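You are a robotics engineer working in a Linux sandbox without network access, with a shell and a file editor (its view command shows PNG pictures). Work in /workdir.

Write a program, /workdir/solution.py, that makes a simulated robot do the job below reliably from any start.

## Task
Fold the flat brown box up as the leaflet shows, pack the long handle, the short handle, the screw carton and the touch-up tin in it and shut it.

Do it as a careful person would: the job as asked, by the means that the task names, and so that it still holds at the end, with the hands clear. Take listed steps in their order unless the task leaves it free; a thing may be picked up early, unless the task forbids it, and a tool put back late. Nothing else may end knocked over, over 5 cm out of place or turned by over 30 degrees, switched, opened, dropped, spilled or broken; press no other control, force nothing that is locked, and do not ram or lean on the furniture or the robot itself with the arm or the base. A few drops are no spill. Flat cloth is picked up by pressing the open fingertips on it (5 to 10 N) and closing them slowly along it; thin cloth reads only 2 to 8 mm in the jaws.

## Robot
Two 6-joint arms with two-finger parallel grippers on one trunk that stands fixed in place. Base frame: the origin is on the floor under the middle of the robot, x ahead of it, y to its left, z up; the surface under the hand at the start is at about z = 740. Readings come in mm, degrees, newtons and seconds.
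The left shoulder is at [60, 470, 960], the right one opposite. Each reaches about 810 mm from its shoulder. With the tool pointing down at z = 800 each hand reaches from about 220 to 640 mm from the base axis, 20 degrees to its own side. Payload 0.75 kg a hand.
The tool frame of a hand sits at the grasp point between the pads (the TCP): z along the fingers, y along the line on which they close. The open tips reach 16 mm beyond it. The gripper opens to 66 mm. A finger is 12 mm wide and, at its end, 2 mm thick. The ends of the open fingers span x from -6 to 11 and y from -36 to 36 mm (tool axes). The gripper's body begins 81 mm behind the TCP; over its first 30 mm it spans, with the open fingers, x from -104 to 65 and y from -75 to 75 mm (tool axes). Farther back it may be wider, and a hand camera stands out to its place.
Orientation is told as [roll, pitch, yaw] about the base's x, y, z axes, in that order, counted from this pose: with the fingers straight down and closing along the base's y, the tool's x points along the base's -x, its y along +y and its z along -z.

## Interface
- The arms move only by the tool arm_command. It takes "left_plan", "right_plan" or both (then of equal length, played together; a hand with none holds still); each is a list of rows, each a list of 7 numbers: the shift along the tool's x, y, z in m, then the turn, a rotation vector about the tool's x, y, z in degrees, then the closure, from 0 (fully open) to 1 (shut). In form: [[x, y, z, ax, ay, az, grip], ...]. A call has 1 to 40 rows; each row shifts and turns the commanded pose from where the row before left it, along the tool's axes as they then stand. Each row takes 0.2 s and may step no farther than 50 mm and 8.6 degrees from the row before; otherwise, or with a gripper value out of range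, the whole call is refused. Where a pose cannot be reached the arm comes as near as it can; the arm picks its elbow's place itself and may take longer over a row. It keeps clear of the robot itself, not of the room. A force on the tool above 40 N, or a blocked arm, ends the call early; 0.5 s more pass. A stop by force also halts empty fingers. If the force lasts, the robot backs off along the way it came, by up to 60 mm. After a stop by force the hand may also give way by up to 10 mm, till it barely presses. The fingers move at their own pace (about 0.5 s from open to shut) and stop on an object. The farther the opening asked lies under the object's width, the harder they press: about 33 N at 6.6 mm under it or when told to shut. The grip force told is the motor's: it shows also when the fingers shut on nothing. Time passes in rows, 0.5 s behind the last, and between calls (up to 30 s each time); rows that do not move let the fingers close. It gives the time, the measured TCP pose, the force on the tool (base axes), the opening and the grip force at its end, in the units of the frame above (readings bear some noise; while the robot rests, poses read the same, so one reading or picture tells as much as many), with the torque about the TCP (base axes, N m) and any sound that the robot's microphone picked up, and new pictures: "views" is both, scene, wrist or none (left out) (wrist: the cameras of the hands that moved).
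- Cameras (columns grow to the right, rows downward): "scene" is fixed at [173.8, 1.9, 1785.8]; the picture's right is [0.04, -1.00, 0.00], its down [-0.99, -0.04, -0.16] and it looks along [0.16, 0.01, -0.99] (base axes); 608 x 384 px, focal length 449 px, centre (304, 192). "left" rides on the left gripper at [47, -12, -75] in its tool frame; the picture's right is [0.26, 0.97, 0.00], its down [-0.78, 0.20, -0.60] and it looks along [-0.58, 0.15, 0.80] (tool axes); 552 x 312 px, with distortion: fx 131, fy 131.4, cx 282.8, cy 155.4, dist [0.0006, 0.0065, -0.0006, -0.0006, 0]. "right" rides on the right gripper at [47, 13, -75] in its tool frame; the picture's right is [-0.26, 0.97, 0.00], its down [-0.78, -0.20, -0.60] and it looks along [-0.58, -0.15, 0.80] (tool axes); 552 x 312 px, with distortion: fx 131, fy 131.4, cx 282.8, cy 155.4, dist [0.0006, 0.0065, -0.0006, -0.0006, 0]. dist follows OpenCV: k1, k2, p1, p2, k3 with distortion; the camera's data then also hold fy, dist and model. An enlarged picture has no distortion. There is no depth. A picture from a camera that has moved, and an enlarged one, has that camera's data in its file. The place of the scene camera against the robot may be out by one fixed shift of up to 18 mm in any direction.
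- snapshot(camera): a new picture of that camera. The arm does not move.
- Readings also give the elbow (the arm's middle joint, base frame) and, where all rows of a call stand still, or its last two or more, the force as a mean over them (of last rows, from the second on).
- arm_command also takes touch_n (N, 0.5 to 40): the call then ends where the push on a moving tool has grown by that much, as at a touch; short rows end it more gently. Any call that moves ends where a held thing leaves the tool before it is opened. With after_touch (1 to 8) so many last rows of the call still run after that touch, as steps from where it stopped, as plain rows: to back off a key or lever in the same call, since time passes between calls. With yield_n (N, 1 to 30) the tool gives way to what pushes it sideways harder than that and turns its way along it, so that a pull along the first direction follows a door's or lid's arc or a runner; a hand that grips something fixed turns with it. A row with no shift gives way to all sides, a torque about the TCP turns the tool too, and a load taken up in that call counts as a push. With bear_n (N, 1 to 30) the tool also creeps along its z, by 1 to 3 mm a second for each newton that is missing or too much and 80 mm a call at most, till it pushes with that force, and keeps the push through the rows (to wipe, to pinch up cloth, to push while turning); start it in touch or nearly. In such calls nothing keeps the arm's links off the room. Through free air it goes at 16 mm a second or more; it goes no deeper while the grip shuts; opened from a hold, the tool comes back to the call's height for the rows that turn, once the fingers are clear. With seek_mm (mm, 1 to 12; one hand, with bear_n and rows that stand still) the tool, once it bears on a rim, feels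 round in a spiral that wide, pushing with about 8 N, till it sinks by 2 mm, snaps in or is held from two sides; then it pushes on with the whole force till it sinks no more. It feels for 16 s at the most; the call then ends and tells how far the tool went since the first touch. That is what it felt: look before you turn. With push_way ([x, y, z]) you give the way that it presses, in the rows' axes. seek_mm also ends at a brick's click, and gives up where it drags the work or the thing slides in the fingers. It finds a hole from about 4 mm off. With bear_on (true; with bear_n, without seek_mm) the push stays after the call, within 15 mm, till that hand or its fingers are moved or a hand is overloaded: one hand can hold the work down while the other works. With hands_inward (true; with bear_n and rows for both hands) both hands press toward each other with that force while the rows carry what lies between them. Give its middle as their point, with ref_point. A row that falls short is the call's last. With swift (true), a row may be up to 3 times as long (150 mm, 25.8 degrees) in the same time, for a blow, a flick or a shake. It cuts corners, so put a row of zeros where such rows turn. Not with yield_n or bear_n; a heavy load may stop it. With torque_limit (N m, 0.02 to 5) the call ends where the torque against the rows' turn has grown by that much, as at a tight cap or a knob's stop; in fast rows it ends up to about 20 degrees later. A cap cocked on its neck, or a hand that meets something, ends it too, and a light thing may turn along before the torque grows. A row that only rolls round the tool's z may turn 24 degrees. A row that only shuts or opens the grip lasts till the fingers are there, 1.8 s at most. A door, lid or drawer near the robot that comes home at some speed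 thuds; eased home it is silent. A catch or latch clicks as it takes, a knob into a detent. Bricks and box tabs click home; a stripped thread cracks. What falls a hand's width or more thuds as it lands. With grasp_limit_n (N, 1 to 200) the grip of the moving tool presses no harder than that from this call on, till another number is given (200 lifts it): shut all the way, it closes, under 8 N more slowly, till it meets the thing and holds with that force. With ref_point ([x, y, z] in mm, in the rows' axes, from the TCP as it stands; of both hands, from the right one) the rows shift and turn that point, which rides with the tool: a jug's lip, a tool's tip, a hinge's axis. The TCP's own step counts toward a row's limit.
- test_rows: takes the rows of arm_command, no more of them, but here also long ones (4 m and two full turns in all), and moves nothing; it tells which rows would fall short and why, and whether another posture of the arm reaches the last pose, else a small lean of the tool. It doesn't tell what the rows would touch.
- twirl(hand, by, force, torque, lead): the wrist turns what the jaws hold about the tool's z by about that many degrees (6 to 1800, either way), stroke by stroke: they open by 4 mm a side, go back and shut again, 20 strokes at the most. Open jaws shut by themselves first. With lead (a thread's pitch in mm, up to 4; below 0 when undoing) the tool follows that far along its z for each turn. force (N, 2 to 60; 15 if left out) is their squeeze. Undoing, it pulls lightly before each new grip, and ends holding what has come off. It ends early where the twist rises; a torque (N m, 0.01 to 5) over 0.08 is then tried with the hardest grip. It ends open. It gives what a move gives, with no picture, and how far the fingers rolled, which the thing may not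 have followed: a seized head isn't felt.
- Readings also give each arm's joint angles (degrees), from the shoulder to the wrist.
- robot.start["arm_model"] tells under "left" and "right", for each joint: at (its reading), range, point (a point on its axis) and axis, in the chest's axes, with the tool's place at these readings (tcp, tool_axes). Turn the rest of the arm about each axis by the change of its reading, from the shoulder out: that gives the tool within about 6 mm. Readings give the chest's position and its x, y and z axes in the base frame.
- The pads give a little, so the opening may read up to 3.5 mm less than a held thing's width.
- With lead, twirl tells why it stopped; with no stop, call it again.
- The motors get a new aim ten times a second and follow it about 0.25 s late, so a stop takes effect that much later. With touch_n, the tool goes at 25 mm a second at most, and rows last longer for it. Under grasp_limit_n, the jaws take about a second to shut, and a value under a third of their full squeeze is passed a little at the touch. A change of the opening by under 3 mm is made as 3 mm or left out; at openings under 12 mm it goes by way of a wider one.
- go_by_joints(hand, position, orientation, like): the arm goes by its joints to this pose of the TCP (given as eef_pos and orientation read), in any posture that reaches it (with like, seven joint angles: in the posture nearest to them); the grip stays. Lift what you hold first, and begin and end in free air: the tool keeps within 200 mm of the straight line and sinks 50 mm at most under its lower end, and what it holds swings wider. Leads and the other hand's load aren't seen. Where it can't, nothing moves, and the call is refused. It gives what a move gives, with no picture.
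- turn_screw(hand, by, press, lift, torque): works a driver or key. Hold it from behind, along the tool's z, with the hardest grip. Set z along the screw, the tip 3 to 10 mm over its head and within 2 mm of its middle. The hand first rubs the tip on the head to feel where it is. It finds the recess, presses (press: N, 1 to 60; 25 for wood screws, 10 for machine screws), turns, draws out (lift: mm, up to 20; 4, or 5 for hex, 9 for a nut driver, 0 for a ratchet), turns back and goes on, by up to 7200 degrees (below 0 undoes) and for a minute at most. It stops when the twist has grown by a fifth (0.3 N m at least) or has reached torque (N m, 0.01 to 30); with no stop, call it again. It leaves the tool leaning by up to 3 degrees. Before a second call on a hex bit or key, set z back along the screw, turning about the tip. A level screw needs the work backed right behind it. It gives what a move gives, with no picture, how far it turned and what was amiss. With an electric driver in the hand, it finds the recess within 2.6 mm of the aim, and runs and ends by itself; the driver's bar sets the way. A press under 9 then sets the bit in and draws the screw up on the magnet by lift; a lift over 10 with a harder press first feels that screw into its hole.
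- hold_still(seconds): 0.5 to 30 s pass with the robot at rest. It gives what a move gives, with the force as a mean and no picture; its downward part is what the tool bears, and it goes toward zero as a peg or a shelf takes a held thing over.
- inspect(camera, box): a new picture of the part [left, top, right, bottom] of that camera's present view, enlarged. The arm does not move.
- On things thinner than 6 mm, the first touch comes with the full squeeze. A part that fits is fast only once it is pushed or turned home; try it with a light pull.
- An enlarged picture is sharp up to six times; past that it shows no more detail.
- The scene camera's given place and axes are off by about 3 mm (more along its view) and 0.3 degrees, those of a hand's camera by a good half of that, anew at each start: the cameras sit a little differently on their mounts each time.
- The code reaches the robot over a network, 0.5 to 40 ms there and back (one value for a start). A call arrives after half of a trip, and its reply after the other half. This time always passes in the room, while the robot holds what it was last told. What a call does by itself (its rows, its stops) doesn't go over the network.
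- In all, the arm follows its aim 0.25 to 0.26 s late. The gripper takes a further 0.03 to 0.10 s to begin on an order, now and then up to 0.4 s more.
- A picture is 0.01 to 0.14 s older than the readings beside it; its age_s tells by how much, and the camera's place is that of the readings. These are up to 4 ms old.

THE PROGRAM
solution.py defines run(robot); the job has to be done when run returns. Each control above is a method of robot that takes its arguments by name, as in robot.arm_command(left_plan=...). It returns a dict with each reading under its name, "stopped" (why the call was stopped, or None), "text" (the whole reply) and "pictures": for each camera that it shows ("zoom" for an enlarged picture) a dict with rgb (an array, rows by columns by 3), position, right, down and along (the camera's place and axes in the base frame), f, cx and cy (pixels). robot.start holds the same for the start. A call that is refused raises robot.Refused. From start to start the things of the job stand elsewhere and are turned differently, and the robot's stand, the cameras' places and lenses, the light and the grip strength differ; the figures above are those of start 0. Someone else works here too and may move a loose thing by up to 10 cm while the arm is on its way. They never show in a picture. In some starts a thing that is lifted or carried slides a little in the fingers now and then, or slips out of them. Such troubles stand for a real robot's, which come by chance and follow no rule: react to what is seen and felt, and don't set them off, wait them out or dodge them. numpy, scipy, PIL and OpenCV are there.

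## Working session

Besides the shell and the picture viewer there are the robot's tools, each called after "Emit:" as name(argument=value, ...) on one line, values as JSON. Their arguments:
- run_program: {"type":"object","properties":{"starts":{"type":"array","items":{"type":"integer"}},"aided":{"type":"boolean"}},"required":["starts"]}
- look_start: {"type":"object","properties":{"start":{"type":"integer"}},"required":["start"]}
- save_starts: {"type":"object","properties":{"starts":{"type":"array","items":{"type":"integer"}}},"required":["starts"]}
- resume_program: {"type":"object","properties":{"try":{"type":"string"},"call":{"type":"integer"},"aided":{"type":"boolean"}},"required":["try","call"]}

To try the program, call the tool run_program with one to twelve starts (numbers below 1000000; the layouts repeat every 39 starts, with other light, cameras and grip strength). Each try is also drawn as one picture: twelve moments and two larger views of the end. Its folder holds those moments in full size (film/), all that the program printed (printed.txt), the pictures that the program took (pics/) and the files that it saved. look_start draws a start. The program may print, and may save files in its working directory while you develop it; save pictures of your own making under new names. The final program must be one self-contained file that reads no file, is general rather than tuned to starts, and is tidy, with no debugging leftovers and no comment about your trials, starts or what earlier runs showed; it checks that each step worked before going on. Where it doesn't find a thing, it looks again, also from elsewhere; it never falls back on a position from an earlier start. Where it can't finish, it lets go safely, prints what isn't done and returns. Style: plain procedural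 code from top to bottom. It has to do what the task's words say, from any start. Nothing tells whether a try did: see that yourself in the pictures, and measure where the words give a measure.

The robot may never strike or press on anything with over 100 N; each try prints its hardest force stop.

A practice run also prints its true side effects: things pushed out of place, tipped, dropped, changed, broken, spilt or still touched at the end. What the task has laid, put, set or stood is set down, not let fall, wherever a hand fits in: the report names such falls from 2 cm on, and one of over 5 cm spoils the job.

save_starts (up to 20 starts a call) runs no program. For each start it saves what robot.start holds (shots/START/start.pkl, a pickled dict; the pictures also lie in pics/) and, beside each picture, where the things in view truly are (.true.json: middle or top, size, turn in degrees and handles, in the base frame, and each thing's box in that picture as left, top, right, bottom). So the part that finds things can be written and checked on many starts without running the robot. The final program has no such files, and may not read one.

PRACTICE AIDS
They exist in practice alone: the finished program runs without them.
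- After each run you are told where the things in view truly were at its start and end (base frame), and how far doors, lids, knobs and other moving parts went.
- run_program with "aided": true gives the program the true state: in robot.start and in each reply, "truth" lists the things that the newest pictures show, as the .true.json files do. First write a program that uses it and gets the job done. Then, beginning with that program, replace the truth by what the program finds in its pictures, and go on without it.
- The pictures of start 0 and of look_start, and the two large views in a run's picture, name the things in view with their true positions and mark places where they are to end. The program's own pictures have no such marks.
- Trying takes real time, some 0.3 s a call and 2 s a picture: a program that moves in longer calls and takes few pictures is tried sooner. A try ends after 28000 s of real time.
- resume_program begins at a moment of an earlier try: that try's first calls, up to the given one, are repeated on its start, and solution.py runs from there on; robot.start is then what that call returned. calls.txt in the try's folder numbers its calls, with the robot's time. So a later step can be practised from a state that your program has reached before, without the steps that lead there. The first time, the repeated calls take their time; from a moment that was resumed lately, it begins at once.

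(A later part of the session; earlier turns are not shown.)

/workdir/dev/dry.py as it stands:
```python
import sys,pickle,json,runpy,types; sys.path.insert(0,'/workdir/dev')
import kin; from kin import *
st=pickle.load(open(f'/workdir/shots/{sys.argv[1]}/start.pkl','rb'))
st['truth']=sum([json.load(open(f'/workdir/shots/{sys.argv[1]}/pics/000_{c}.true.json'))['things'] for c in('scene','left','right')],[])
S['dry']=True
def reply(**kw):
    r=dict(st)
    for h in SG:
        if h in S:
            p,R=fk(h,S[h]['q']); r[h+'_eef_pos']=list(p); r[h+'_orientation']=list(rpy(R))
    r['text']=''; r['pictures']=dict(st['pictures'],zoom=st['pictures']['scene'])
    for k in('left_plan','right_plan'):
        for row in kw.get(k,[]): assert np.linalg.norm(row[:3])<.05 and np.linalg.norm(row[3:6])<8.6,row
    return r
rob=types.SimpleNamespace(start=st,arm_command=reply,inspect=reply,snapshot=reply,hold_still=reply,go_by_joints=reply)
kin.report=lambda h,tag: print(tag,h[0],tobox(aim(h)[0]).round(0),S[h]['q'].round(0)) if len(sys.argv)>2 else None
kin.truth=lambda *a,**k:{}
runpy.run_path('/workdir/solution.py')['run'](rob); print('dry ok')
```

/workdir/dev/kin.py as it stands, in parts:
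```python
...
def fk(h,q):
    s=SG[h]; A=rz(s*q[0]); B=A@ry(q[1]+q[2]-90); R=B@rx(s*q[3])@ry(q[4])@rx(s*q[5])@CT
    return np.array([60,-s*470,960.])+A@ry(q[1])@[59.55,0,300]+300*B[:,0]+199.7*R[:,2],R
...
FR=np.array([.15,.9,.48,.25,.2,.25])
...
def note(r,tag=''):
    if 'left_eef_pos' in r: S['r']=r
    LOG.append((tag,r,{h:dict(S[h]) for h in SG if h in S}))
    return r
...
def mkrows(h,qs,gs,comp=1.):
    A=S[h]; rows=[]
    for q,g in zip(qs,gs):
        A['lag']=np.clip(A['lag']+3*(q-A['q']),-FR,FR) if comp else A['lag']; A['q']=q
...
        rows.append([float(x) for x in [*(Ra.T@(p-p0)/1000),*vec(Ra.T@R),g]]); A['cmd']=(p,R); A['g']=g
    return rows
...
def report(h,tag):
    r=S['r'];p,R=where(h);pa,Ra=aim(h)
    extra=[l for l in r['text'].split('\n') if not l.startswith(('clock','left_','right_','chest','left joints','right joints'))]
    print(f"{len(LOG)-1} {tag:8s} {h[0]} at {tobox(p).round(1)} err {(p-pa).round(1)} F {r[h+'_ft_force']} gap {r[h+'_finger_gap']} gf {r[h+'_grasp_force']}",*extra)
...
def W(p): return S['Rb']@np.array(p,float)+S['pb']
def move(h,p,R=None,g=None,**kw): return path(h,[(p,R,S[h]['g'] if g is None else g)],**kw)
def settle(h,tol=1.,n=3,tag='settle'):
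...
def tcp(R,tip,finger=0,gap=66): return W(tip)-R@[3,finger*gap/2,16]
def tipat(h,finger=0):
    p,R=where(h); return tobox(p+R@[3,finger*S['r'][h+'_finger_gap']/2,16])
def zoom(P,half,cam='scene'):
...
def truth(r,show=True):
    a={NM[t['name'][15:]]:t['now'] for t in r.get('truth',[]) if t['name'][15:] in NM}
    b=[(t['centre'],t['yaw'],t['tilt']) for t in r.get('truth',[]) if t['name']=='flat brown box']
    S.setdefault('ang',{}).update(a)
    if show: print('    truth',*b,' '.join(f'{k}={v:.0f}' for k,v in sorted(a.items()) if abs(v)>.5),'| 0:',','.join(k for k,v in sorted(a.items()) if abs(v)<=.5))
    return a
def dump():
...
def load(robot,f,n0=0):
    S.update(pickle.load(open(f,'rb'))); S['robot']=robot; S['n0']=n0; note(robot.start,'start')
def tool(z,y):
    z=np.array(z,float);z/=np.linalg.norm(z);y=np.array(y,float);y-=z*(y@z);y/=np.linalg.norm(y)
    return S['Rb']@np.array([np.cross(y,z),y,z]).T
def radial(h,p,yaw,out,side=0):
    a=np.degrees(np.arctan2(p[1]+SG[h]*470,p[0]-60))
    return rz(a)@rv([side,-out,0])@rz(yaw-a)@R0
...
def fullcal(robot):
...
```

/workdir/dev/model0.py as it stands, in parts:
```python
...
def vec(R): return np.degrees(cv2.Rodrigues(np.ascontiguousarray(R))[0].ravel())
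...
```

View /tmp/a.png

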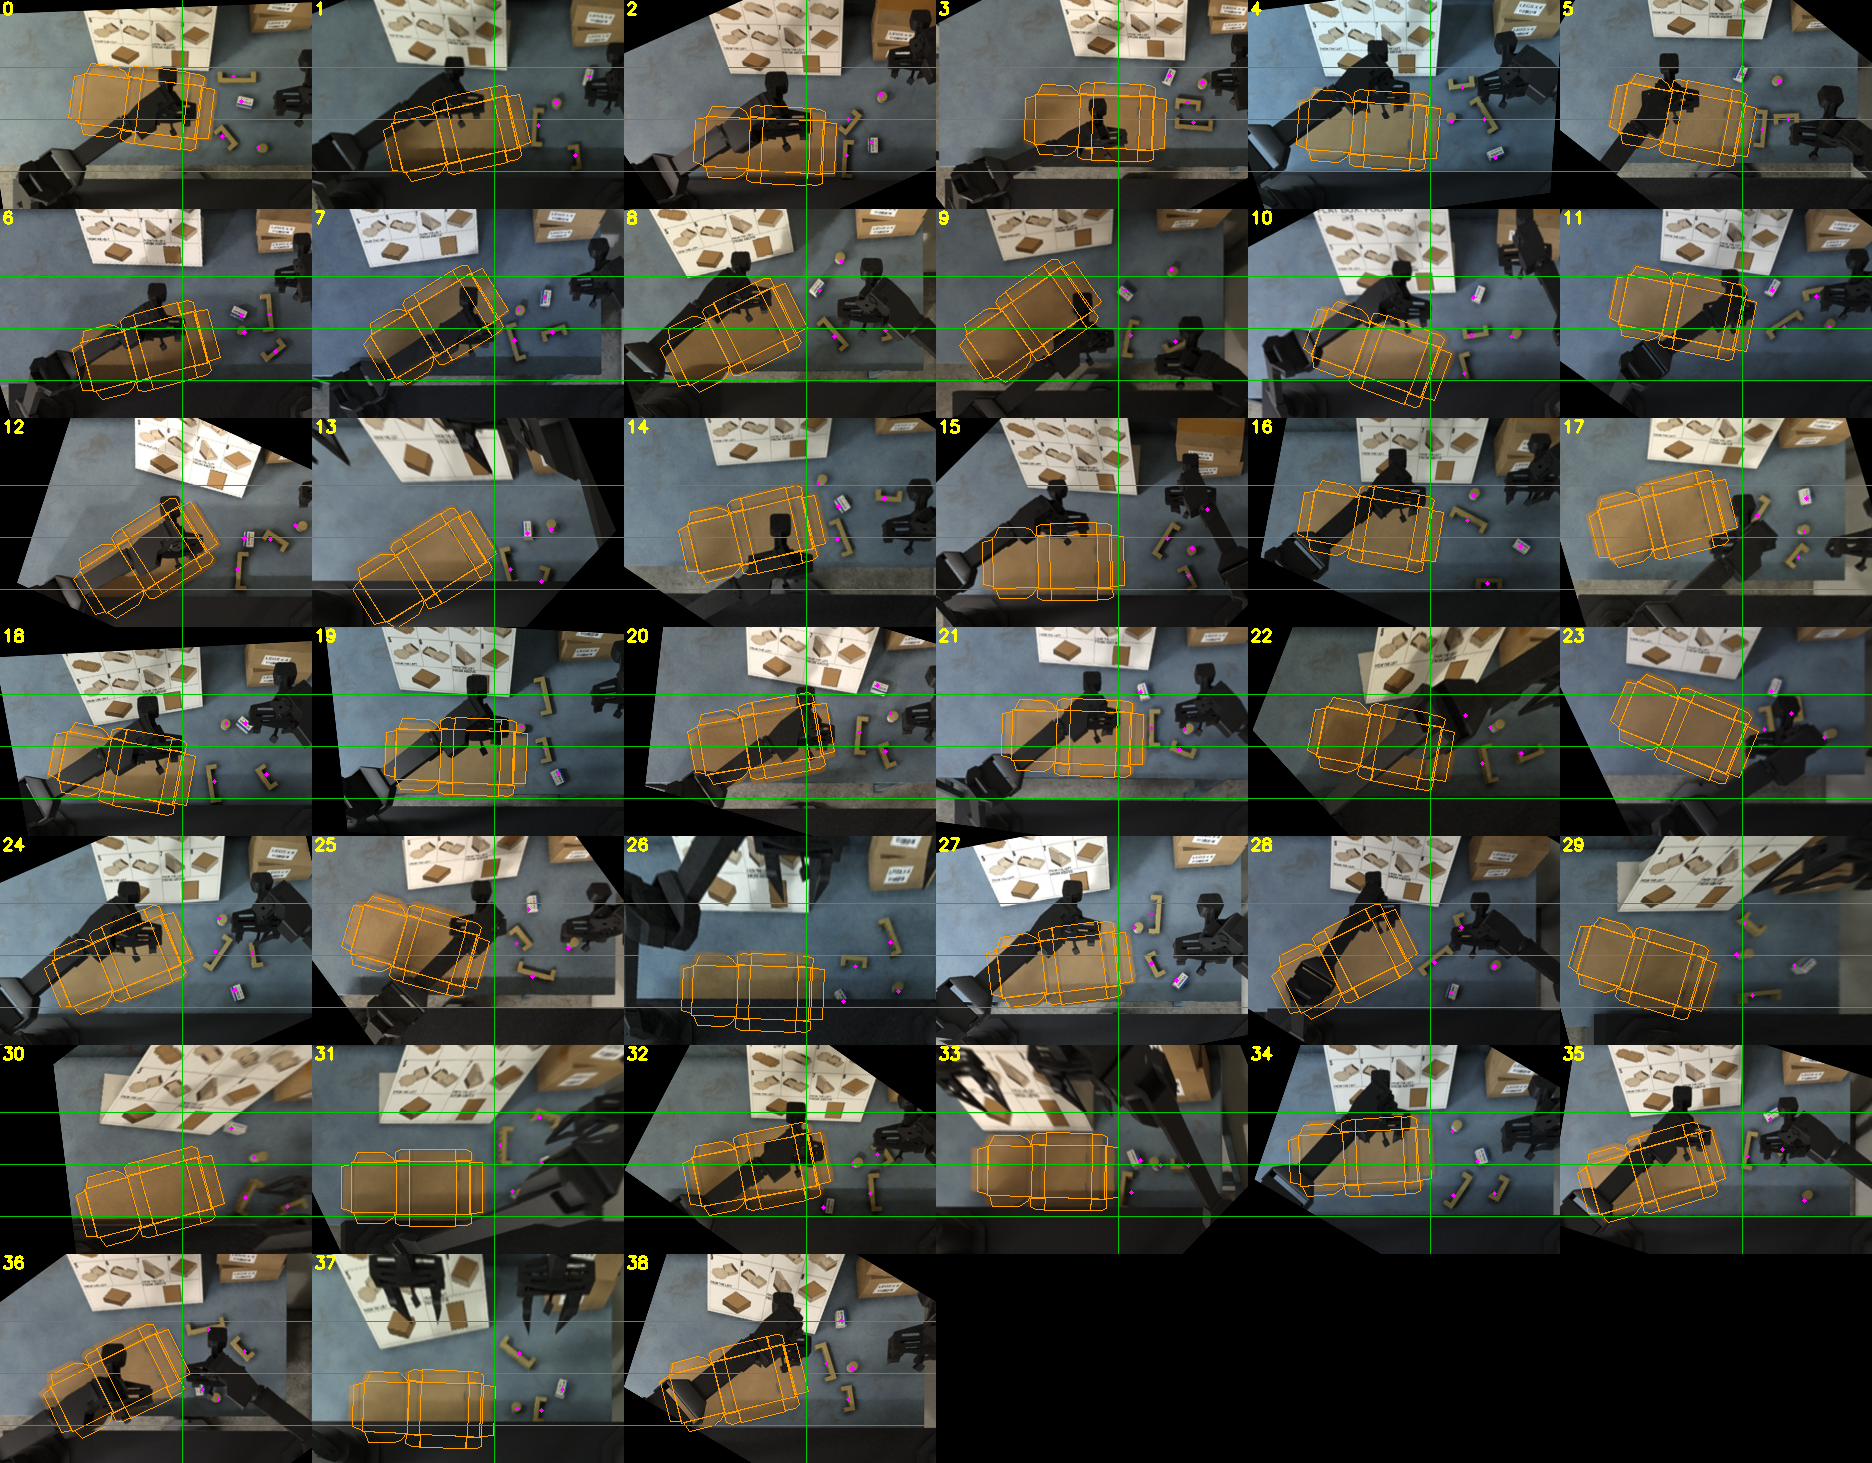

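```bash
cd /workdir
cat >> dev/kin.py <<'E'
def jac(h,q):
    p,R=fk(h,q); Jm=np.zeros((6,6))
    for j in range(6):
        d=np.zeros(6);d[j]=.01; p2,R2=fk(h,q+d); Jm[:3,j]=(p2-p)/1000/np.radians(.01); Jm[3:,j]=vec(R2@R.T)/.01
    return Jm
KP=np.array([50,110,160,15,35,12.])
def press(h,F,tag='press'):
    A=S[h]; dq=np.degrees(jac(h,A['q'])[:3].T@np.array(F,float)/KP)
    A['lag']=dq+np.clip(dq*6,-FR,FR)
    note(S['robot'].arm_command(**{h+'_plan':mkrows(h,[A['q']],[A['g']],0)}),tag); report(h,tag)
E
cat > solution.py <<'E'
import sys; sys.path.insert(0,'/workdir/dev')
from kin import *
def run(robot):
    if S.get('dry'): fullcal(robot)
    else: load(robot,'/workdir/runs/009_start3/cal.pkl',23)
    L,Rr='left','right'
    RL=radial(L,W([20,70,0]),-50,15)
    move(L,tcp(RL,[20,70,60]),RL,g=1,free=True)
    A=S[L]
    for j in range(6):
        F=[]
        for d in(0,.3,-.3):
            A['lag']=np.eye(6)[j]*d
            r=note(robot.arm_command(left_plan=mkrows(L,[A['q']]*6,[1]*6,0)),'K')
    move(L,tcp(RL,[20,70,12]),free=True,step=10); settle(L)
    move(L,tcp(RL,[20,70,5])); press(L,[0,0,-12]); print(tipat(L).round(1))
    R=tool([np.tan(np.radians(6)),.1,-1],[-1,0,0])
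    def T(s,z): return tcp(R,[-101.5-s,-50,z],1)
    move(Rr,T(56,80),R,free=True); move(Rr,T(56,10),free=True,step=10); settle(Rr)
    for s,z in [(55,3),(53,0),(49,0),(46,0),(44,0),(44,4),(43,8),(42,14),(38,22),(32,28),(24,32),(14,34),(4,34),(-4,34)]:
        r=move(Rr,T(s,z),step=3,tag='scoop',views='wrist' if z>0 and s<45 else 'none'); print('   tip',(tipat(Rr,1)+[101.5,0,0]).round(1)); truth(r)
    zoom(W([-60,0,20]),130)
    for s,z in [(8,34),(20,34),(35,34),(56,34)]:
        r=move(Rr,T(s,z),step=4,tag='back',views='wrist'); truth(r)
    note(robot.hold_still(seconds=5)); zoom(W([-60,0,20]),130)
    dump()
E
python3 dev/dry.py 3 | tail -1
```

```text
dry ok
```

Emit:
resume_program(try="009_start3", call=23, aided=true)

```text
start 3: the program ran to its end; ended at 133 s after 48 calls; force stops 0; side effects: order box is still touched; picture: runs/010_start3/film.png
truly, at the start (base frame, mm): flat brown box middle [390.0, 8.0, 741.0], turned -2.0 degrees; long handle middle [390.0, -291.0, 748.0], turned 86.0 degrees; flat brown box inside top [390.0, 10.0, 743.0], turned -2.0 degrees; short handle middle [464.0, -269.0, 748.0], turned -97.0 degrees; screw carton middle [571.0, -197.0, 750.0], turned -23.0 degrees; touch-up tin middle [543.0, -325.0, 751.0], turned 74.0 degrees; flat brown box left side middle [264.0, 12.0, 741.0], turned to 0.0 degrees (shut 90.0, open 0.0); flat brown box left front ear middle [260.0, -105.0, 741.0], turned to -0.0 degrees (shut 90.0, open 0.0); flat brown box left back ear middle [268.0, 127.0, 741.0], turned to 0.0 degrees (shut 90.0, open 0.0); flat brown box front wall middle [386.0, -108.0, 741.0], turned to -0.0 degrees (shut 90.0, open 0.0); flat brown box wall top middle [385.0, -135.0, 741.0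], turned to -0.0 degrees (shut 90.0, open 0.0); flat brown box back wall middle [393.0, 124.0, 741.0], turned to -0.0 degrees (shut 90.0, open 0.0); flat brown box inner wall middle [384.0, -162.0, 741.0], turned to 0.0 degrees (shut 90.0, open 0.0); flat brown box right side middle [515.0, 4.0, 741.0], turned to 0.0 degrees (shut 90.0, open 0.0); flat brown box left lid wing middle [281.0, 241.0, 741.0], turned to 0.0 degrees (shut 90.0, open 0.0); flat brown box right front ear middle [511.0, -113.0, 741.0], turned to -0.0 degrees (shut 90.0, open 0.0)
truly, at the end (base frame, mm): flat brown box middle [389.0, 8.0, 741.0], turned -2.0 degrees; long handle middle [390.0, -291.0, 748.0], turned 86.0 degrees; flat brown box inside top [389.0, 10.0, 743.0], turned -2.0 degrees; short handle middle [464.0, -269.0, 748.0], turned -97.0 degrees; screw carton middle [571.0, -197.0, 750.0], turned -23.0 degrees; touch-up tin middle [543.0, -325.0, 751.0], turned 74.0 degrees; flat brown box back wall middle [393.0, 124.0, 741.0], turned to 0.0 degrees (shut 90.0, open 0.0); flat brown box left side middle [264.0, 12.0, 742.0], turned to 0.1 degrees (shut 90.0, open 0.0); flat brown box left front ear middle [260.0, -105.0, 742.0], turned to 0.0 degrees (shut 90.0, open 0.0); flat brown box right back ear middle [518.0, 120.0, 741.0], turned to 0.0 degrees (shut 90.0, open 0.0); flat brown box right side middle [515.0, 4.0, 742.0], turned to 0.0 degrees (shut 90.0, open 0.0); flat brown box left back ear middle [267.0, 127.0, 742.0], turned to 0.0 degrees (shut 90.0, open 0.0); flat brown box front wall middle [386.0, -107.0, 742.0], turned to -0.0 degrees (shut 90.0, open 0.0); flat brown box lid middle [396.0, 234.0, 741.0], turned to -0.0 degrees (shut 90.0, open 0.0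); flat brown box wall top middle [385.0, -135.0, 742.0], turned to -0.0 degrees (shut 90.0, open 0.0); flat brown box inner wall middle [384.0, -162.0, 742.0], turned to -0.0 degrees (shut 90.0, open 0.0)
truly, parts that move: flat brown box left side turns from 90 (shut) to 0 (open) degrees: 0 at the start, 0 to 0.1 on the way, 0.1 at the end; flat brown box left front ear turns from 90 (shut) to 0 (open) degrees: -0 at the start, -0 to -0 on the way, 0 at the end; flat brown box left back ear turns from 90 (shut) to 0 (open) degrees: 0 at the start, 0 to 0 on the way, 0 at the end; flat brown box front wall turns from 90 (shut) to 0 (open) degrees: -0 at the start, -0 to -0 on the way, -0 at the end; flat brown box wall top turns from 90 (shut) to 0 (open) degrees: -0 at the start, -0 to -0 on the way, -0 at the end; flat brown box back wall turns from 90 (shut) to 0 (open) degrees: -0 at the start, -0 to -0 on the way, 0 at the end; flat brown box inner wall turns from 90 (shut) to 0 (open) degrees: 0 at the start, 0 to 0 on the way, -0 at the end; flat brown box right side turns from 90 (shut) to 0 (open) degrees: 0 at the start, 0 to 0 on the way, 0 at the end
5, -2.4, -4.9] gap 66.0 gf 0.0
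   tip [-42.8 -52.   10. ]
    truth ([389.0, 8.0, 741.0], -2.0, 0)  | 0: back,bearL,bearR,fearL,front,inner,lid,sideL,sideR,top
36 scoop    r at [-109.1  -51.2   36.2] err [-0.8 -2.2 -5.4] F [-2.3, -2.6, -5.1] gap 66.0 gf 0.1
   tip [-38.9 -52.6  16.9]
    truth ([389.0, 8.0, 741.0], -2.0, 0)  | 0: back,bearL,bearR,fearL,front,inner,lid,sideL,sideR,top
37 scoop    r at [-103.6  -50.8   42.6] err [-1.4 -1.8 -4.9] F [-1.6, -1.0, -4.7] gap 66.0 gf 0.1
   tip [-33.5 -52.1  23.3]
    truth ([389.0, 8.0, 741.0], -2.0, 0)  | 0: back,bearL,bearR,fearL,front,inner,lid,sideL,sideR,top
38 scoop    r at [-95.2 -50.9  47. ] err [-0.9 -2.  -4.5] F [-2.8, -3.3, -4.0] gap 66.0 gf 0.1
   tip [-24.9 -52.2  27.6]
    truth ([389.0, 8.0, 741.0], -2.0, 0)  | 0: back,bearL,bearR,fearL,front,inner,lid,sideL,sideR,top
39 scoop    r at [-84.7 -48.9  53.1] err [-0.3  0.  -0.4] F [-5.0, -9.1, 1.3] gap 66.0 gf 0.0
   tip [-14.4 -50.   33.6]
    truth ([389.0, 8.0, 741.0], -2.0, 0)  | 0: back,bearL,bearR,fearL,front,inner,lid,sideL,sideR,top
40 scoop    r at [-73.8 -49.3  52.3] err [ 0.6 -0.4 -1.2] F [-5.0, -9.9, 1.1] gap 66.0 gf 0.1
   tip [ -3.4 -50.5  32.8]
    truth ([389.0, 8.0, 741.0], -2.0, 0)  | 0: back,bearL,bearR,fearL,front,inner,lid,sideL,sideR,top
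41 scoop    r at [-66.7 -50.   52.7] err [-0.4 -1.1 -0.8] F [-6.0, -9.6, 1.6] gap 66.0 gf 0.0
   tip [  3.7 -51.2  33.2]
    truth ([389.0, 8.0, 741.0], -2.0, 0)  | 0: back,bearL,bearR,fearL,front,inner,lid,sideL,sideR,top
    truth ([389.0, 8.0, 741.0], -2.0, 0)  | 0: back,bearL,bearR,fearL,front,inner,lid,sideL,sideR,top
43 back     r at [-78.1 -51.   47.9] err [ 0.2 -2.  -5.7] F [6.6, 10.4, -3.6] gap 66.0 gf 0.1
    truth ([389.0, 8.0, 741.0], -2.0, 0)  | 0: back,bearL,bearR,fearL,front,inner,lid,sideL,sideR,top
44 back     r at [-90.1 -50.6  48.1] err [ 0.2 -1.7 -5.5] F [6.8, 10.1, -3.1] gap 66.0 gf 0.2
    truth ([389.0, 8.0, 741.0], -2.0, 0)  | 0: back,bearL,bearR,fearL,front,inner,lid,sideL,sideR,top
45 back     r at [-104.9  -50.6   47.8] err [ 0.4 -1.7 -5.7] F [4.7, 10.9, -3.2] gap 66.0 gf 0.1
    truth ([389.0, 8.0, 741.0], -2.0, 0)  | 0: back,bearL,bearR,fearL,front,inner,lid,sideL,sideR,top
46 back     r at [-126.   -50.5   48.2] err [ 0.3 -1.6 -5.3] F [4.3, 9.5, -3.3] gap 66.0 gf 0.0
    truth ([389.0, 8.0, 741.0], -2.0, 0)  | 0: back,bearL,bearR,fearL,front,inner,lid,sideL,sideR,top
    truth ([389.0, 8.0, 741.0], -2.0, 0)  | 0: back,bearL,bearR,fearL,front,inner,lid,sideL,sideR,top
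```

```bash
cd /workdir; head -32 runs/010_start3/printed.txt | cut -c1-130
```

```text
1          l at [19.2 71.4 76.2] err [ 0.1  0.5 -0. ] F [-5.8, 5.9, 1.9] gap 0.0 gf 23.6
20          l at [18.5 71.6 27.1] err [-0.6  0.8 -1.1] F [0.9, -1.7, 2.1] gap 0.0 gf 24.0
23 settle2  l at [18.1 72.8 25.1] err [-0.9  2.  -3.1] F [5.5, -7.6, -4.0] gap 0.0 gf 23.5
24          l at [18.4 71.5 21.8] err [-0.7  0.7  0.6] F [-1.1, 0.3, 3.2] gap 0.0 gf 23.3
25 press    l at [18.8 71.7 21.9] err [-0.3  0.9  0.7] F [3.1, -2.9, 24.1] gap 0.0 gf 23.2
[19.7 70.9  5.7]
26          r at [-125.6  -50.5   98.6] err [ 0.7 -1.5 -0.9] F [-3.8, -9.3, 0.3] gap 66.0 gf 0.2
27          r at [-125.8  -49.2   29.9] err [ 0.5 -0.3  0.3] F [0.9, 3.7, 3.6] gap 66.0 gf 0.0
27 settle0  r at [-125.8  -49.2   29.9] err [ 0.5 -0.3  0.3] F [0.9, 3.7, 3.6] gap 66.0 gf 0.0
28 scoop    r at [-125.6  -51.9   20.3] err [-0.4 -2.9 -2.3] F [-2.5, -5.0, 3.1] gap 66.0 gf 0.0
   tip [-55.3 -53.1   0.7]
    truth ([390.0, 8.0, 741.0], -2.0, 0)  | 0: back,bearL,bearR,fearL,front,inner,lid,sideL,sideR,top
29 scoop    r at [-125.1  -50.9   18.6] err [-1.9 -1.9 -0.9] F [-8.0, -10.3, 4.9] gap 66.0 gf 0.1
   tip [-54.8 -52.4  -0.9]
    truth ([389.0, 8.0, 741.0], -2.0, 0)  | 0: back,bearL,bearR,fearL,front,inner,lid,sideL,sideR,top
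30 scoop    r at [-125.3  -50.    18.1] err [-6.  -0.8 -1.4] F [-8.2, -12.5, 4.7] gap 66.0 gf 0.1
   tip [-55.1 -51.6  -1.2]
    truth ([389.0, 8.0, 741.0], -2.0, 0)  | 0: back,bearL,bearR,fearL,front,inner,lid,sideL,sideR,top
31 scoop    r at [-125.2  -49.6   17.9] err [-8.9 -0.4 -1.6] F [-12.2, -14.3, 6.3] gap 66.0 gf 0.3
   tip [-55.  -51.5  -1.3]
    truth ([389.0, 8.0, 741.0], -2.0, 0)  | 0: back,bearL,bearR,fearL,front,inner,lid,sideL,sideR,top
32 scoop    r at [-125.2  -49.4   17.9] err [-10.9  -0.1  -1.7] F [-13.4, -15.4, 6.5] gap 66.0 gf 0.3
   tip [-55.1 -51.4  -1.3]
    truth ([389.0, 8.0, 741.0], -2.0, 0)  | 0: back,bearL,bearR,fearL,front,inner,lid,sideL,sideR,top
33 scoop    r at [-125.2  -49.5   17.8] err [-10.8  -0.2  -5.8] F [-9.7, -6.5, -4.5] gap 66.0 gf 0.5
   tip [-55.1 -51.5  -1.3]
    truth ([389.0, 8.0, 741.0], -2.0, 0)  | 0: back,bearL,bearR,fearL,front,inner,lid,sideL,sideR,top
34 scoop    r at [-114.8  -50.7   22.4] err [-1.5 -1.8 -5.2] F [-1.3, -3.4, -6.0] gap 66.0 gf 0.2
   tip [-44.7 -52.1   3.2]
    truth ([389.0, 8.0, 741.0], -2.0, 0)  | 0: back,bearL,bearR,fearL,front,inner,lid,sideL,sideR,top
35 scoop    r at [-113.   -50.7   29.3] err [-0.7 -1.7 -4.2] F [-0.5, -2.4, -4.9] gap 66.0 gf 0.0
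   tip [-42.8 -52.   10. ]
```

```bash
cd /workdir; ls; ls dev runs; wc -l dev/*.py
```

```text
dev
pics
runs
shots
solution.py
start0
dev:
__pycache__
cal1.py
cal2.py
dry.py
e1.py
e2.py
fr.py
kin.py
lib0.py
model0.py
mont.py
rect.py
tips.py
top.py

runs:
003_start3
004_start21
005_start1
005_start19
006_start3
007_start3
008_start3
009_start3
010_start3
   80 dev/cal1.py
   45 dev/cal2.py
   18 dev/dry.py
   28 dev/e1.py
   18 dev/e2.py
   35 dev/fr.py
  168 dev/kin.py
   49 dev/lib0.py
   52 dev/model0.py
   13 dev/mont.py
   23 dev/rect.py
   44 dev/tips.py
   21 dev/top.py
  594 total
```

```bash
cd /workdir; cat dev/kin.py; cat solution.py
```

```text
import numpy as np, cv2, pickle, sys, time
sys.path.insert(0,'/workdir/dev')
from model0 import *
from scipy.optimize import least_squares
np.set_printoptions(suppress=True,linewidth=170)
R0=np.diag([-1.,1.,-1.])
def ori(rpy): return Rot.from_euler('xyz',rpy,degrees=True).as_matrix()@R0
def rpy(R): return Rot.from_matrix(R@R0).as_euler('xyz',degrees=True)
def rx(a): return rv([a,0,0])
def ry(a): return rv([0,a,0])
def rz(a): return rv([0,0,a])
CT=ry(-90)@R0
SG={'left':-1,'right':1}
LO=np.array([-175,-104,2,-175,-105,-175.]);HI=np.array([175,70,178,175,126,175.])
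def fk(h,q):
    s=SG[h]; A=rz(s*q[0]); B=A@ry(q[1]+q[2]-90); R=B@rx(s*q[3])@ry(q[4])@rx(s*q[5])@CT
    return np.array([60,-s*470,960.])+A@ry(q[1])@[59.55,0,300]+300*B[:,0]+199.7*R[:,2],R
def ik(h,p,R,near=None):
    s=SG[h]
    w=p-199.7*R[:,2]-[60,-s*470,960]
    a=np.arctan2(w[1],w[0]); r=np.hypot(w[0],w[1]); d=np.hypot(r,w[2]); L1=np.hypot(59.55,300)
    if d>L1+299.5: return None
    e=np.arctan2(w[2],r); A=np.arccos((L1**2+d*d-300**2)/(2*L1*d)); B=np.arccos((300**2+d*d-L1**2)/(2*300*d))
    q2=np.degrees(np.arctan2(300,59.55)-e-A); pit=np.degrees(B-e)
    M=(rz(np.degrees(a))@ry(pit)).T@R@CT.T
    q5=np.degrees(np.arccos(np.clip(M[0,0],-1,1))); q4=np.degrees(np.arctan2(M[1,0],-M[2,0])); q6=np.degrees(np.arctan2(M[0,1],M[0,2]))
    return np.array([s*np.degrees(a),q2,pit+90-q2,s*q4,q5,s*q6])
FR=np.array([.15,.9,.48,.25,.2,.25])
LOG=[];S={}
def note(r,tag=''):
    if 'left_eef_pos' in r: S['r']=r
    LOG.append((tag,r,{h:dict(S[h]) for h in SG if h in S}))
    return r
def qread(h,r=None):
    r=r or S['r']; return ik(h,np.array(r[h+'_eef_pos']),ori(r[h+'_orientation']))
def where(h): return fk(h,qread(h)+S[h]['off'])
def init(robot):
    S['robot']=robot; S['r']=robot.start
    for h in SG:
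        q=qread(h); S[h]=dict(cmd=fk(h,q),q=q,lag=np.zeros(6),bias=np.zeros(6),off=np.zeros(6),mount=np.zeros(3),g=0.)
    note(robot.start,'start')
def aim(h): return fk(h,S[h]['q']+S[h]['off'])
def interp(p0,Ra,p1,Rb,step,turn):
    w=vec(Rb@Ra.T); n=max(1,int(np.ceil(max(np.linalg.norm(p1-p0)/step,np.linalg.norm(w)/turn))))
    return [(p0+(p1-p0)*k/n,rv(w*k/n)@Ra) for k in range(1,n+1)]
def mkrows(h,qs,gs,comp=1.):
    A=S[h]; rows=[]
    for q,g in zip(qs,gs):
        A['lag']=np.clip(A['lag']+3*(q-A['q']),-FR,FR) if comp else A['lag']; A['q']=q
        p,R=fk(h,q+A['lag']-A['bias']); p0,Ra=A['cmd']
        rows.append([float(x) for x in [*(Ra.T@(p-p0)/1000),*vec(Ra.T@R),g]]); A['cmd']=(p,R); A['g']=g
    return rows
def learn(h,k=.5):
    A=S[h]; A['bias']=A['bias']+k*(qread(h)-A['q'])*(abs(A['lag'])>.9*FR)
def path(h,way,step=25,turn=6,comp=1,free=False,tag='',show=True,**kw):
    A=S[h]; p0,Ra=aim(h); g0=A['g']; qs=[];gs=[]
    for w in way:
        p,R=np.array(w[0],float),(w[1] if len(w)>1 and w[1] is not None else Ra); g=w[2] if len(w)>2 else g0
        seg=interp(p0,Ra,p,R,step,turn)
        for k,(a,b) in enumerate(seg):
            q=ik(h,a,b)
            if q is None or ((q-A['off']<LO+1)|(q-A['off']>HI-1)).any(): dump(); raise RuntimeError(f'unreachable {tag} {a} {q}')
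            qs.append(q-A['off']);gs.append(g0+(g-g0)*(k+1)/len(seg))
        p0,Ra,g0=p,R,g
    rows=mkrows(h,qs,gs,comp)
    for i in range(0,len(rows),40):
        r=note(S['robot'].arm_command(**{h+'_plan':rows[i:i+40]},**kw),tag)
        if r['stopped'] or 'out of reach' in r['text']: print('STOP',r['text']); break
    if free: learn(h,.4)
    if show: report(h,tag)
    return r
def report(h,tag):
    r=S['r'];p,R=where(h);pa,Ra=aim(h)
    extra=[l for l in r['text'].split('\n') if not l.startswith(('clock','left_','right_','chest','left joints','right joints'))]
    print(f"{len(LOG)-1} {tag:8s} {h[0]} at {tobox(p).round(1)} err {(p-pa).round(1)} F {r[h+'_ft_force']} gap {r[h+'_finger_gap']} gf {r[h+'_grasp_force']}",*extra)
def tobox(p): return S['Rb'].T@(p-S['pb']) if 'Rb' in S else p
def W(p): return S['Rb']@np.array(p,float)+S['pb']
def move(h,p,R=None,g=None,**kw): return path(h,[(p,R,S[h]['g'] if g is None else g)],**kw)
def settle(h,tol=1.,n=3,tag='settle'):
    A=S[h]
    for i in range(n):
        e=A['q']-qread(h)
        if np.linalg.norm(where(h)[0]-aim(h)[0])<tol: break
        big=abs(e)>[.05,.08,.08,.3,.25,.5]
        same=e*A['lag']>0
        A['bias']=A['bias']-np.where(big,np.where(same,.8*e,.3*e),0)
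        A['lag']=np.where(big,np.sign(e)*FR*np.where(same,1,.85),A['lag'])
        note(S['robot'].arm_command(**{h+'_plan':mkrows(h,[A['q']],[A['g']],0)}),tag)
    report(h,tag+str(i))
def sync(h,p,R):
    q=ik(h,np.array(p,float),R)-S[h]['off']; p,R=fk(h,q)
    S[h].update(q=q,cmd=(p,R),lag=np.zeros(6))
    note(S['robot'].go_by_joints(hand=h,position=[float(x) for x in p],orientation=[float(x) for x in rpy(R)],like=[float(x) for x in np.insert(q,2,0)]),'sync'); report(h,'sync')
def tcp(R,tip,finger=0,gap=66): return W(tip)-R@[3,finger*gap/2,16]
def tipat(h,finger=0):
    p,R=where(h); return tobox(p+R@[3,finger*S['r'][h+'_finger_gap']/2,16])
def zoom(P,half,cam='scene'):
    pic=S['scene']
    d=np.array(P)-pic['position']; z=d@pic['along']
    u=pic['cx']+pic['f']*(d@pic['right'])/z; v=pic['cy']+pic['f']*(d@pic['down'])/z
    H,Wd=pic['rgb'].shape[:2]
    hw=half*pic['f']/z*Wd/H; hh=half*pic['f']/z
    r=S['robot'].inspect(camera=cam,box=[int(round(x)) for x in [max(0,u-hw),max(0,v-hh),min(Wd,u+hw),min(H,v+hh)]])
    LOG.append(('zoom',r,None)); truth(r)
    return r
NM={'left side':'sideL','right side':'sideR','front wall':'front','wall top':'top','inner wall':'inner','back wall':'back','lid':'lid','lid flap':'flap','left front ear':'fearL','right front ear':'fearR','left back ear':'bearL','right back ear':'bearR','left lid wing':'wingL','right lid wing':'wingR'}
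def truth(r,show=True):
    a={NM[t['name'][15:]]:t['now'] for t in r.get('truth',[]) if t['name'][15:] in NM}
    b=[(t['centre'],t['yaw'],t['tilt']) for t in r.get('truth',[]) if t['name']=='flat brown box']
    S.setdefault('ang',{}).update(a)
    if show: print('    truth',*b,' '.join(f'{k}={v:.0f}' for k,v in sorted(a.items()) if abs(v)>.5),'| 0:',','.join(k for k,v in sorted(a.items()) if abs(v)<=.5))
    return a
def dump():
    if not S.get('dry'): pickle.dump(LOG,open('log.pkl','wb'))
def save(name):
    if not S.get('dry'): pickle.dump({k:v for k,v in S.items() if k not in('robot','r')},open(name+'.pkl','wb')); print('saved',name,'at call',len(LOG)-1+S.get('n0',0))
def load(robot,f,n0=0):
    S.update(pickle.load(open(f,'rb'))); S['robot']=robot; S['n0']=n0; note(robot.start,'start')
def tool(z,y):
    z=np.array(z,float);z/=np.linalg.norm(z);y=np.array(y,float);y-=z*(y@z);y/=np.linalg.norm(y)
    return S['Rb']@np.array([np.cross(y,z),y,z]).T
def radial(h,p,yaw,out,side=0):
    a=np.degrees(np.arctan2(p[1]+SG[h]*470,p[0]-60))
    return rz(a)@rv([side,-out,0])@rz(yaw-a)@R0
def calibrate(h,views):
    import cal1
    obs=[]
    for p,yaw,tx,ty in views:
        r=move(h,p,radial(h,p,yaw,tx,ty),views='wrist',tag='cal',show=False,free=True)
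        pic=r['pictures'][h]; Rc,pc=campose(pic); q=qread(h); pt,Rt=fk(h,q)
        obs.append((pic,q,Rt.T@Rc,Rt.T@(pc-pt)))
    if S.get('dry'): return
    import tips
    rz_=S['robot'].inspect(camera=h,box=[200,90,366,184]); LOG.append(('zoom',rz_,None)); m=tips.fitmount(h,S['r'],rz_['pictures']['zoom']); print('mount',m)
    x=np.zeros(9);Rb,pb=S['Rb'],S['pb']
    def cam(x,o):
        p,R=fk(h,o[1]+x[:6]); return Rb.T@R@o[2],Rb.T@(p+R@(o[3]+x[6:9])-pb)
    for it in range(3):
        F=[(o,cal1.fit(o[0],*cam(x,o),**({'rngs':(6,4,3)} if it else {}))) for o in obs]; F=[(o,f) for o,f in F if f and f[2]>80]
        def res(x):
            r=[]
            for o,f in F:
                R,p=cam(x,o); r+=[*((p-f[1])/(f[4][:3].max()*.5+.3)),*(vec(R@f[0].T)/(f[4][3:].max()*.5+.1))]
            return np.r_[r,x[:6]/3,(x[6:]-m[0])/.5]
        x=least_squares(res,x,loss='soft_l1').x
    print(h,len(F),'off',x.round(2),'res',res(x).std().round(2))
    S[h]['off']=x[:6];S[h]['mount']=x[6:9]
def fullcal(robot):
    import cal1
    init(robot); S['scene']=robot.start['pictures']['scene']
    sync('left',[300,380,1000],R0); sync('right',[330,-380,1000],R0); note(robot.snapshot(camera='scene'))
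    S['Rb'],S['pb']=cal1.boxtruth(LOG); print('box',vec(S['Rb']),S['pb'])
    for h,s in (('left',1),('right',-1)):
        c=S['pb']+[0,0,0] if s>0 else np.array([360,-40,740.])
        V=[(c+[dx,s*dy,dz],-s*yaw,tx,s*ty) for dx,dy,dz,yaw,tx,ty in [(0,60,130,45,10,0),(20,0,90,-10,25,10),(-30,20,100,100,20,-25),(30,40,80,140,25,20),(-20,-30,70,60,33,0),(-30,80,140,0,-5,5),(0,30,90,90,20,25)]]
        calibrate(h,V)
        move(h,aim(h)[0]*[1,1,0]+[0,0,950],show=False); move(h,[300,s*330,950],R0,show=False)
    save('cal')
def jac(h,q):
    p,R=fk(h,q); Jm=np.zeros((6,6))
    for j in range(6):
        d=np.zeros(6);d[j]=.01; p2,R2=fk(h,q+d); Jm[:3,j]=(p2-p)/1000/np.radians(.01); Jm[3:,j]=vec(R2@R.T)/.01
    return Jm
KP=np.array([50,110,160,15,35,12.])
def press(h,F,tag='press'):
    A=S[h]; dq=np.degrees(jac(h,A['q'])[:3].T@np.array(F,float)/KP)
    A['lag']=dq+np.clip(dq*6,-FR,FR)
    note(S['robot'].arm_command(**{h+'_plan':mkrows(h,[A['q']],[A['g']],0)}),tag); report(h,tag)
import sys; sys.path.insert(0,'/workdir/dev')
from kin import *
def run(robot):
    if S.get('dry'): fullcal(robot)
    else: load(robot,'/workdir/runs/009_start3/cal.pkl',23)
    L,Rr='left','right'
    RL=radial(L,W([20,70,0]),-50,15)
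    move(L,tcp(RL,[20,70,60]),RL,g=1,free=True)
    A=S[L]
    for j in range(6):
        F=[]
        for d in(0,.3,-.3):
            A['lag']=np.eye(6)[j]*d
            r=note(robot.arm_command(left_plan=mkrows(L,[A['q']]*6,[1]*6,0)),'K')
    move(L,tcp(RL,[20,70,12]),free=True,step=10); settle(L)
    move(L,tcp(RL,[20,70,5])); press(L,[0,0,-12]); print(tipat(L).round(1))
    R=tool([np.tan(np.radians(6)),.1,-1],[-1,0,0])
    def T(s,z): return tcp(R,[-101.5-s,-50,z],1)
    move(Rr,T(56,80),R,free=True); move(Rr,T(56,10),free=True,step=10); settle(Rr)
    for s,z in [(55,3),(53,0),(49,0),(46,0),(44,0),(44,4),(43,8),(42,14),(38,22),(32,28),(24,32),(14,34),(4,34),(-4,34)]:
        r=move(Rr,T(s,z),step=3,tag='scoop',views='wrist' if z>0 and s<45 else 'none'); print('   tip',(tipat(Rr,1)+[101.5,0,0]).round(1)); truth(r)
    zoom(W([-60,0,20]),130)
    for s,z in [(8,34),(20,34),(35,34),(56,34)]:
        r=move(Rr,T(s,z),step=4,tag='back',views='wrist'); truth(r)
    note(robot.hold_still(seconds=5)); zoom(W([-60,0,20]),130)
    dump()
```

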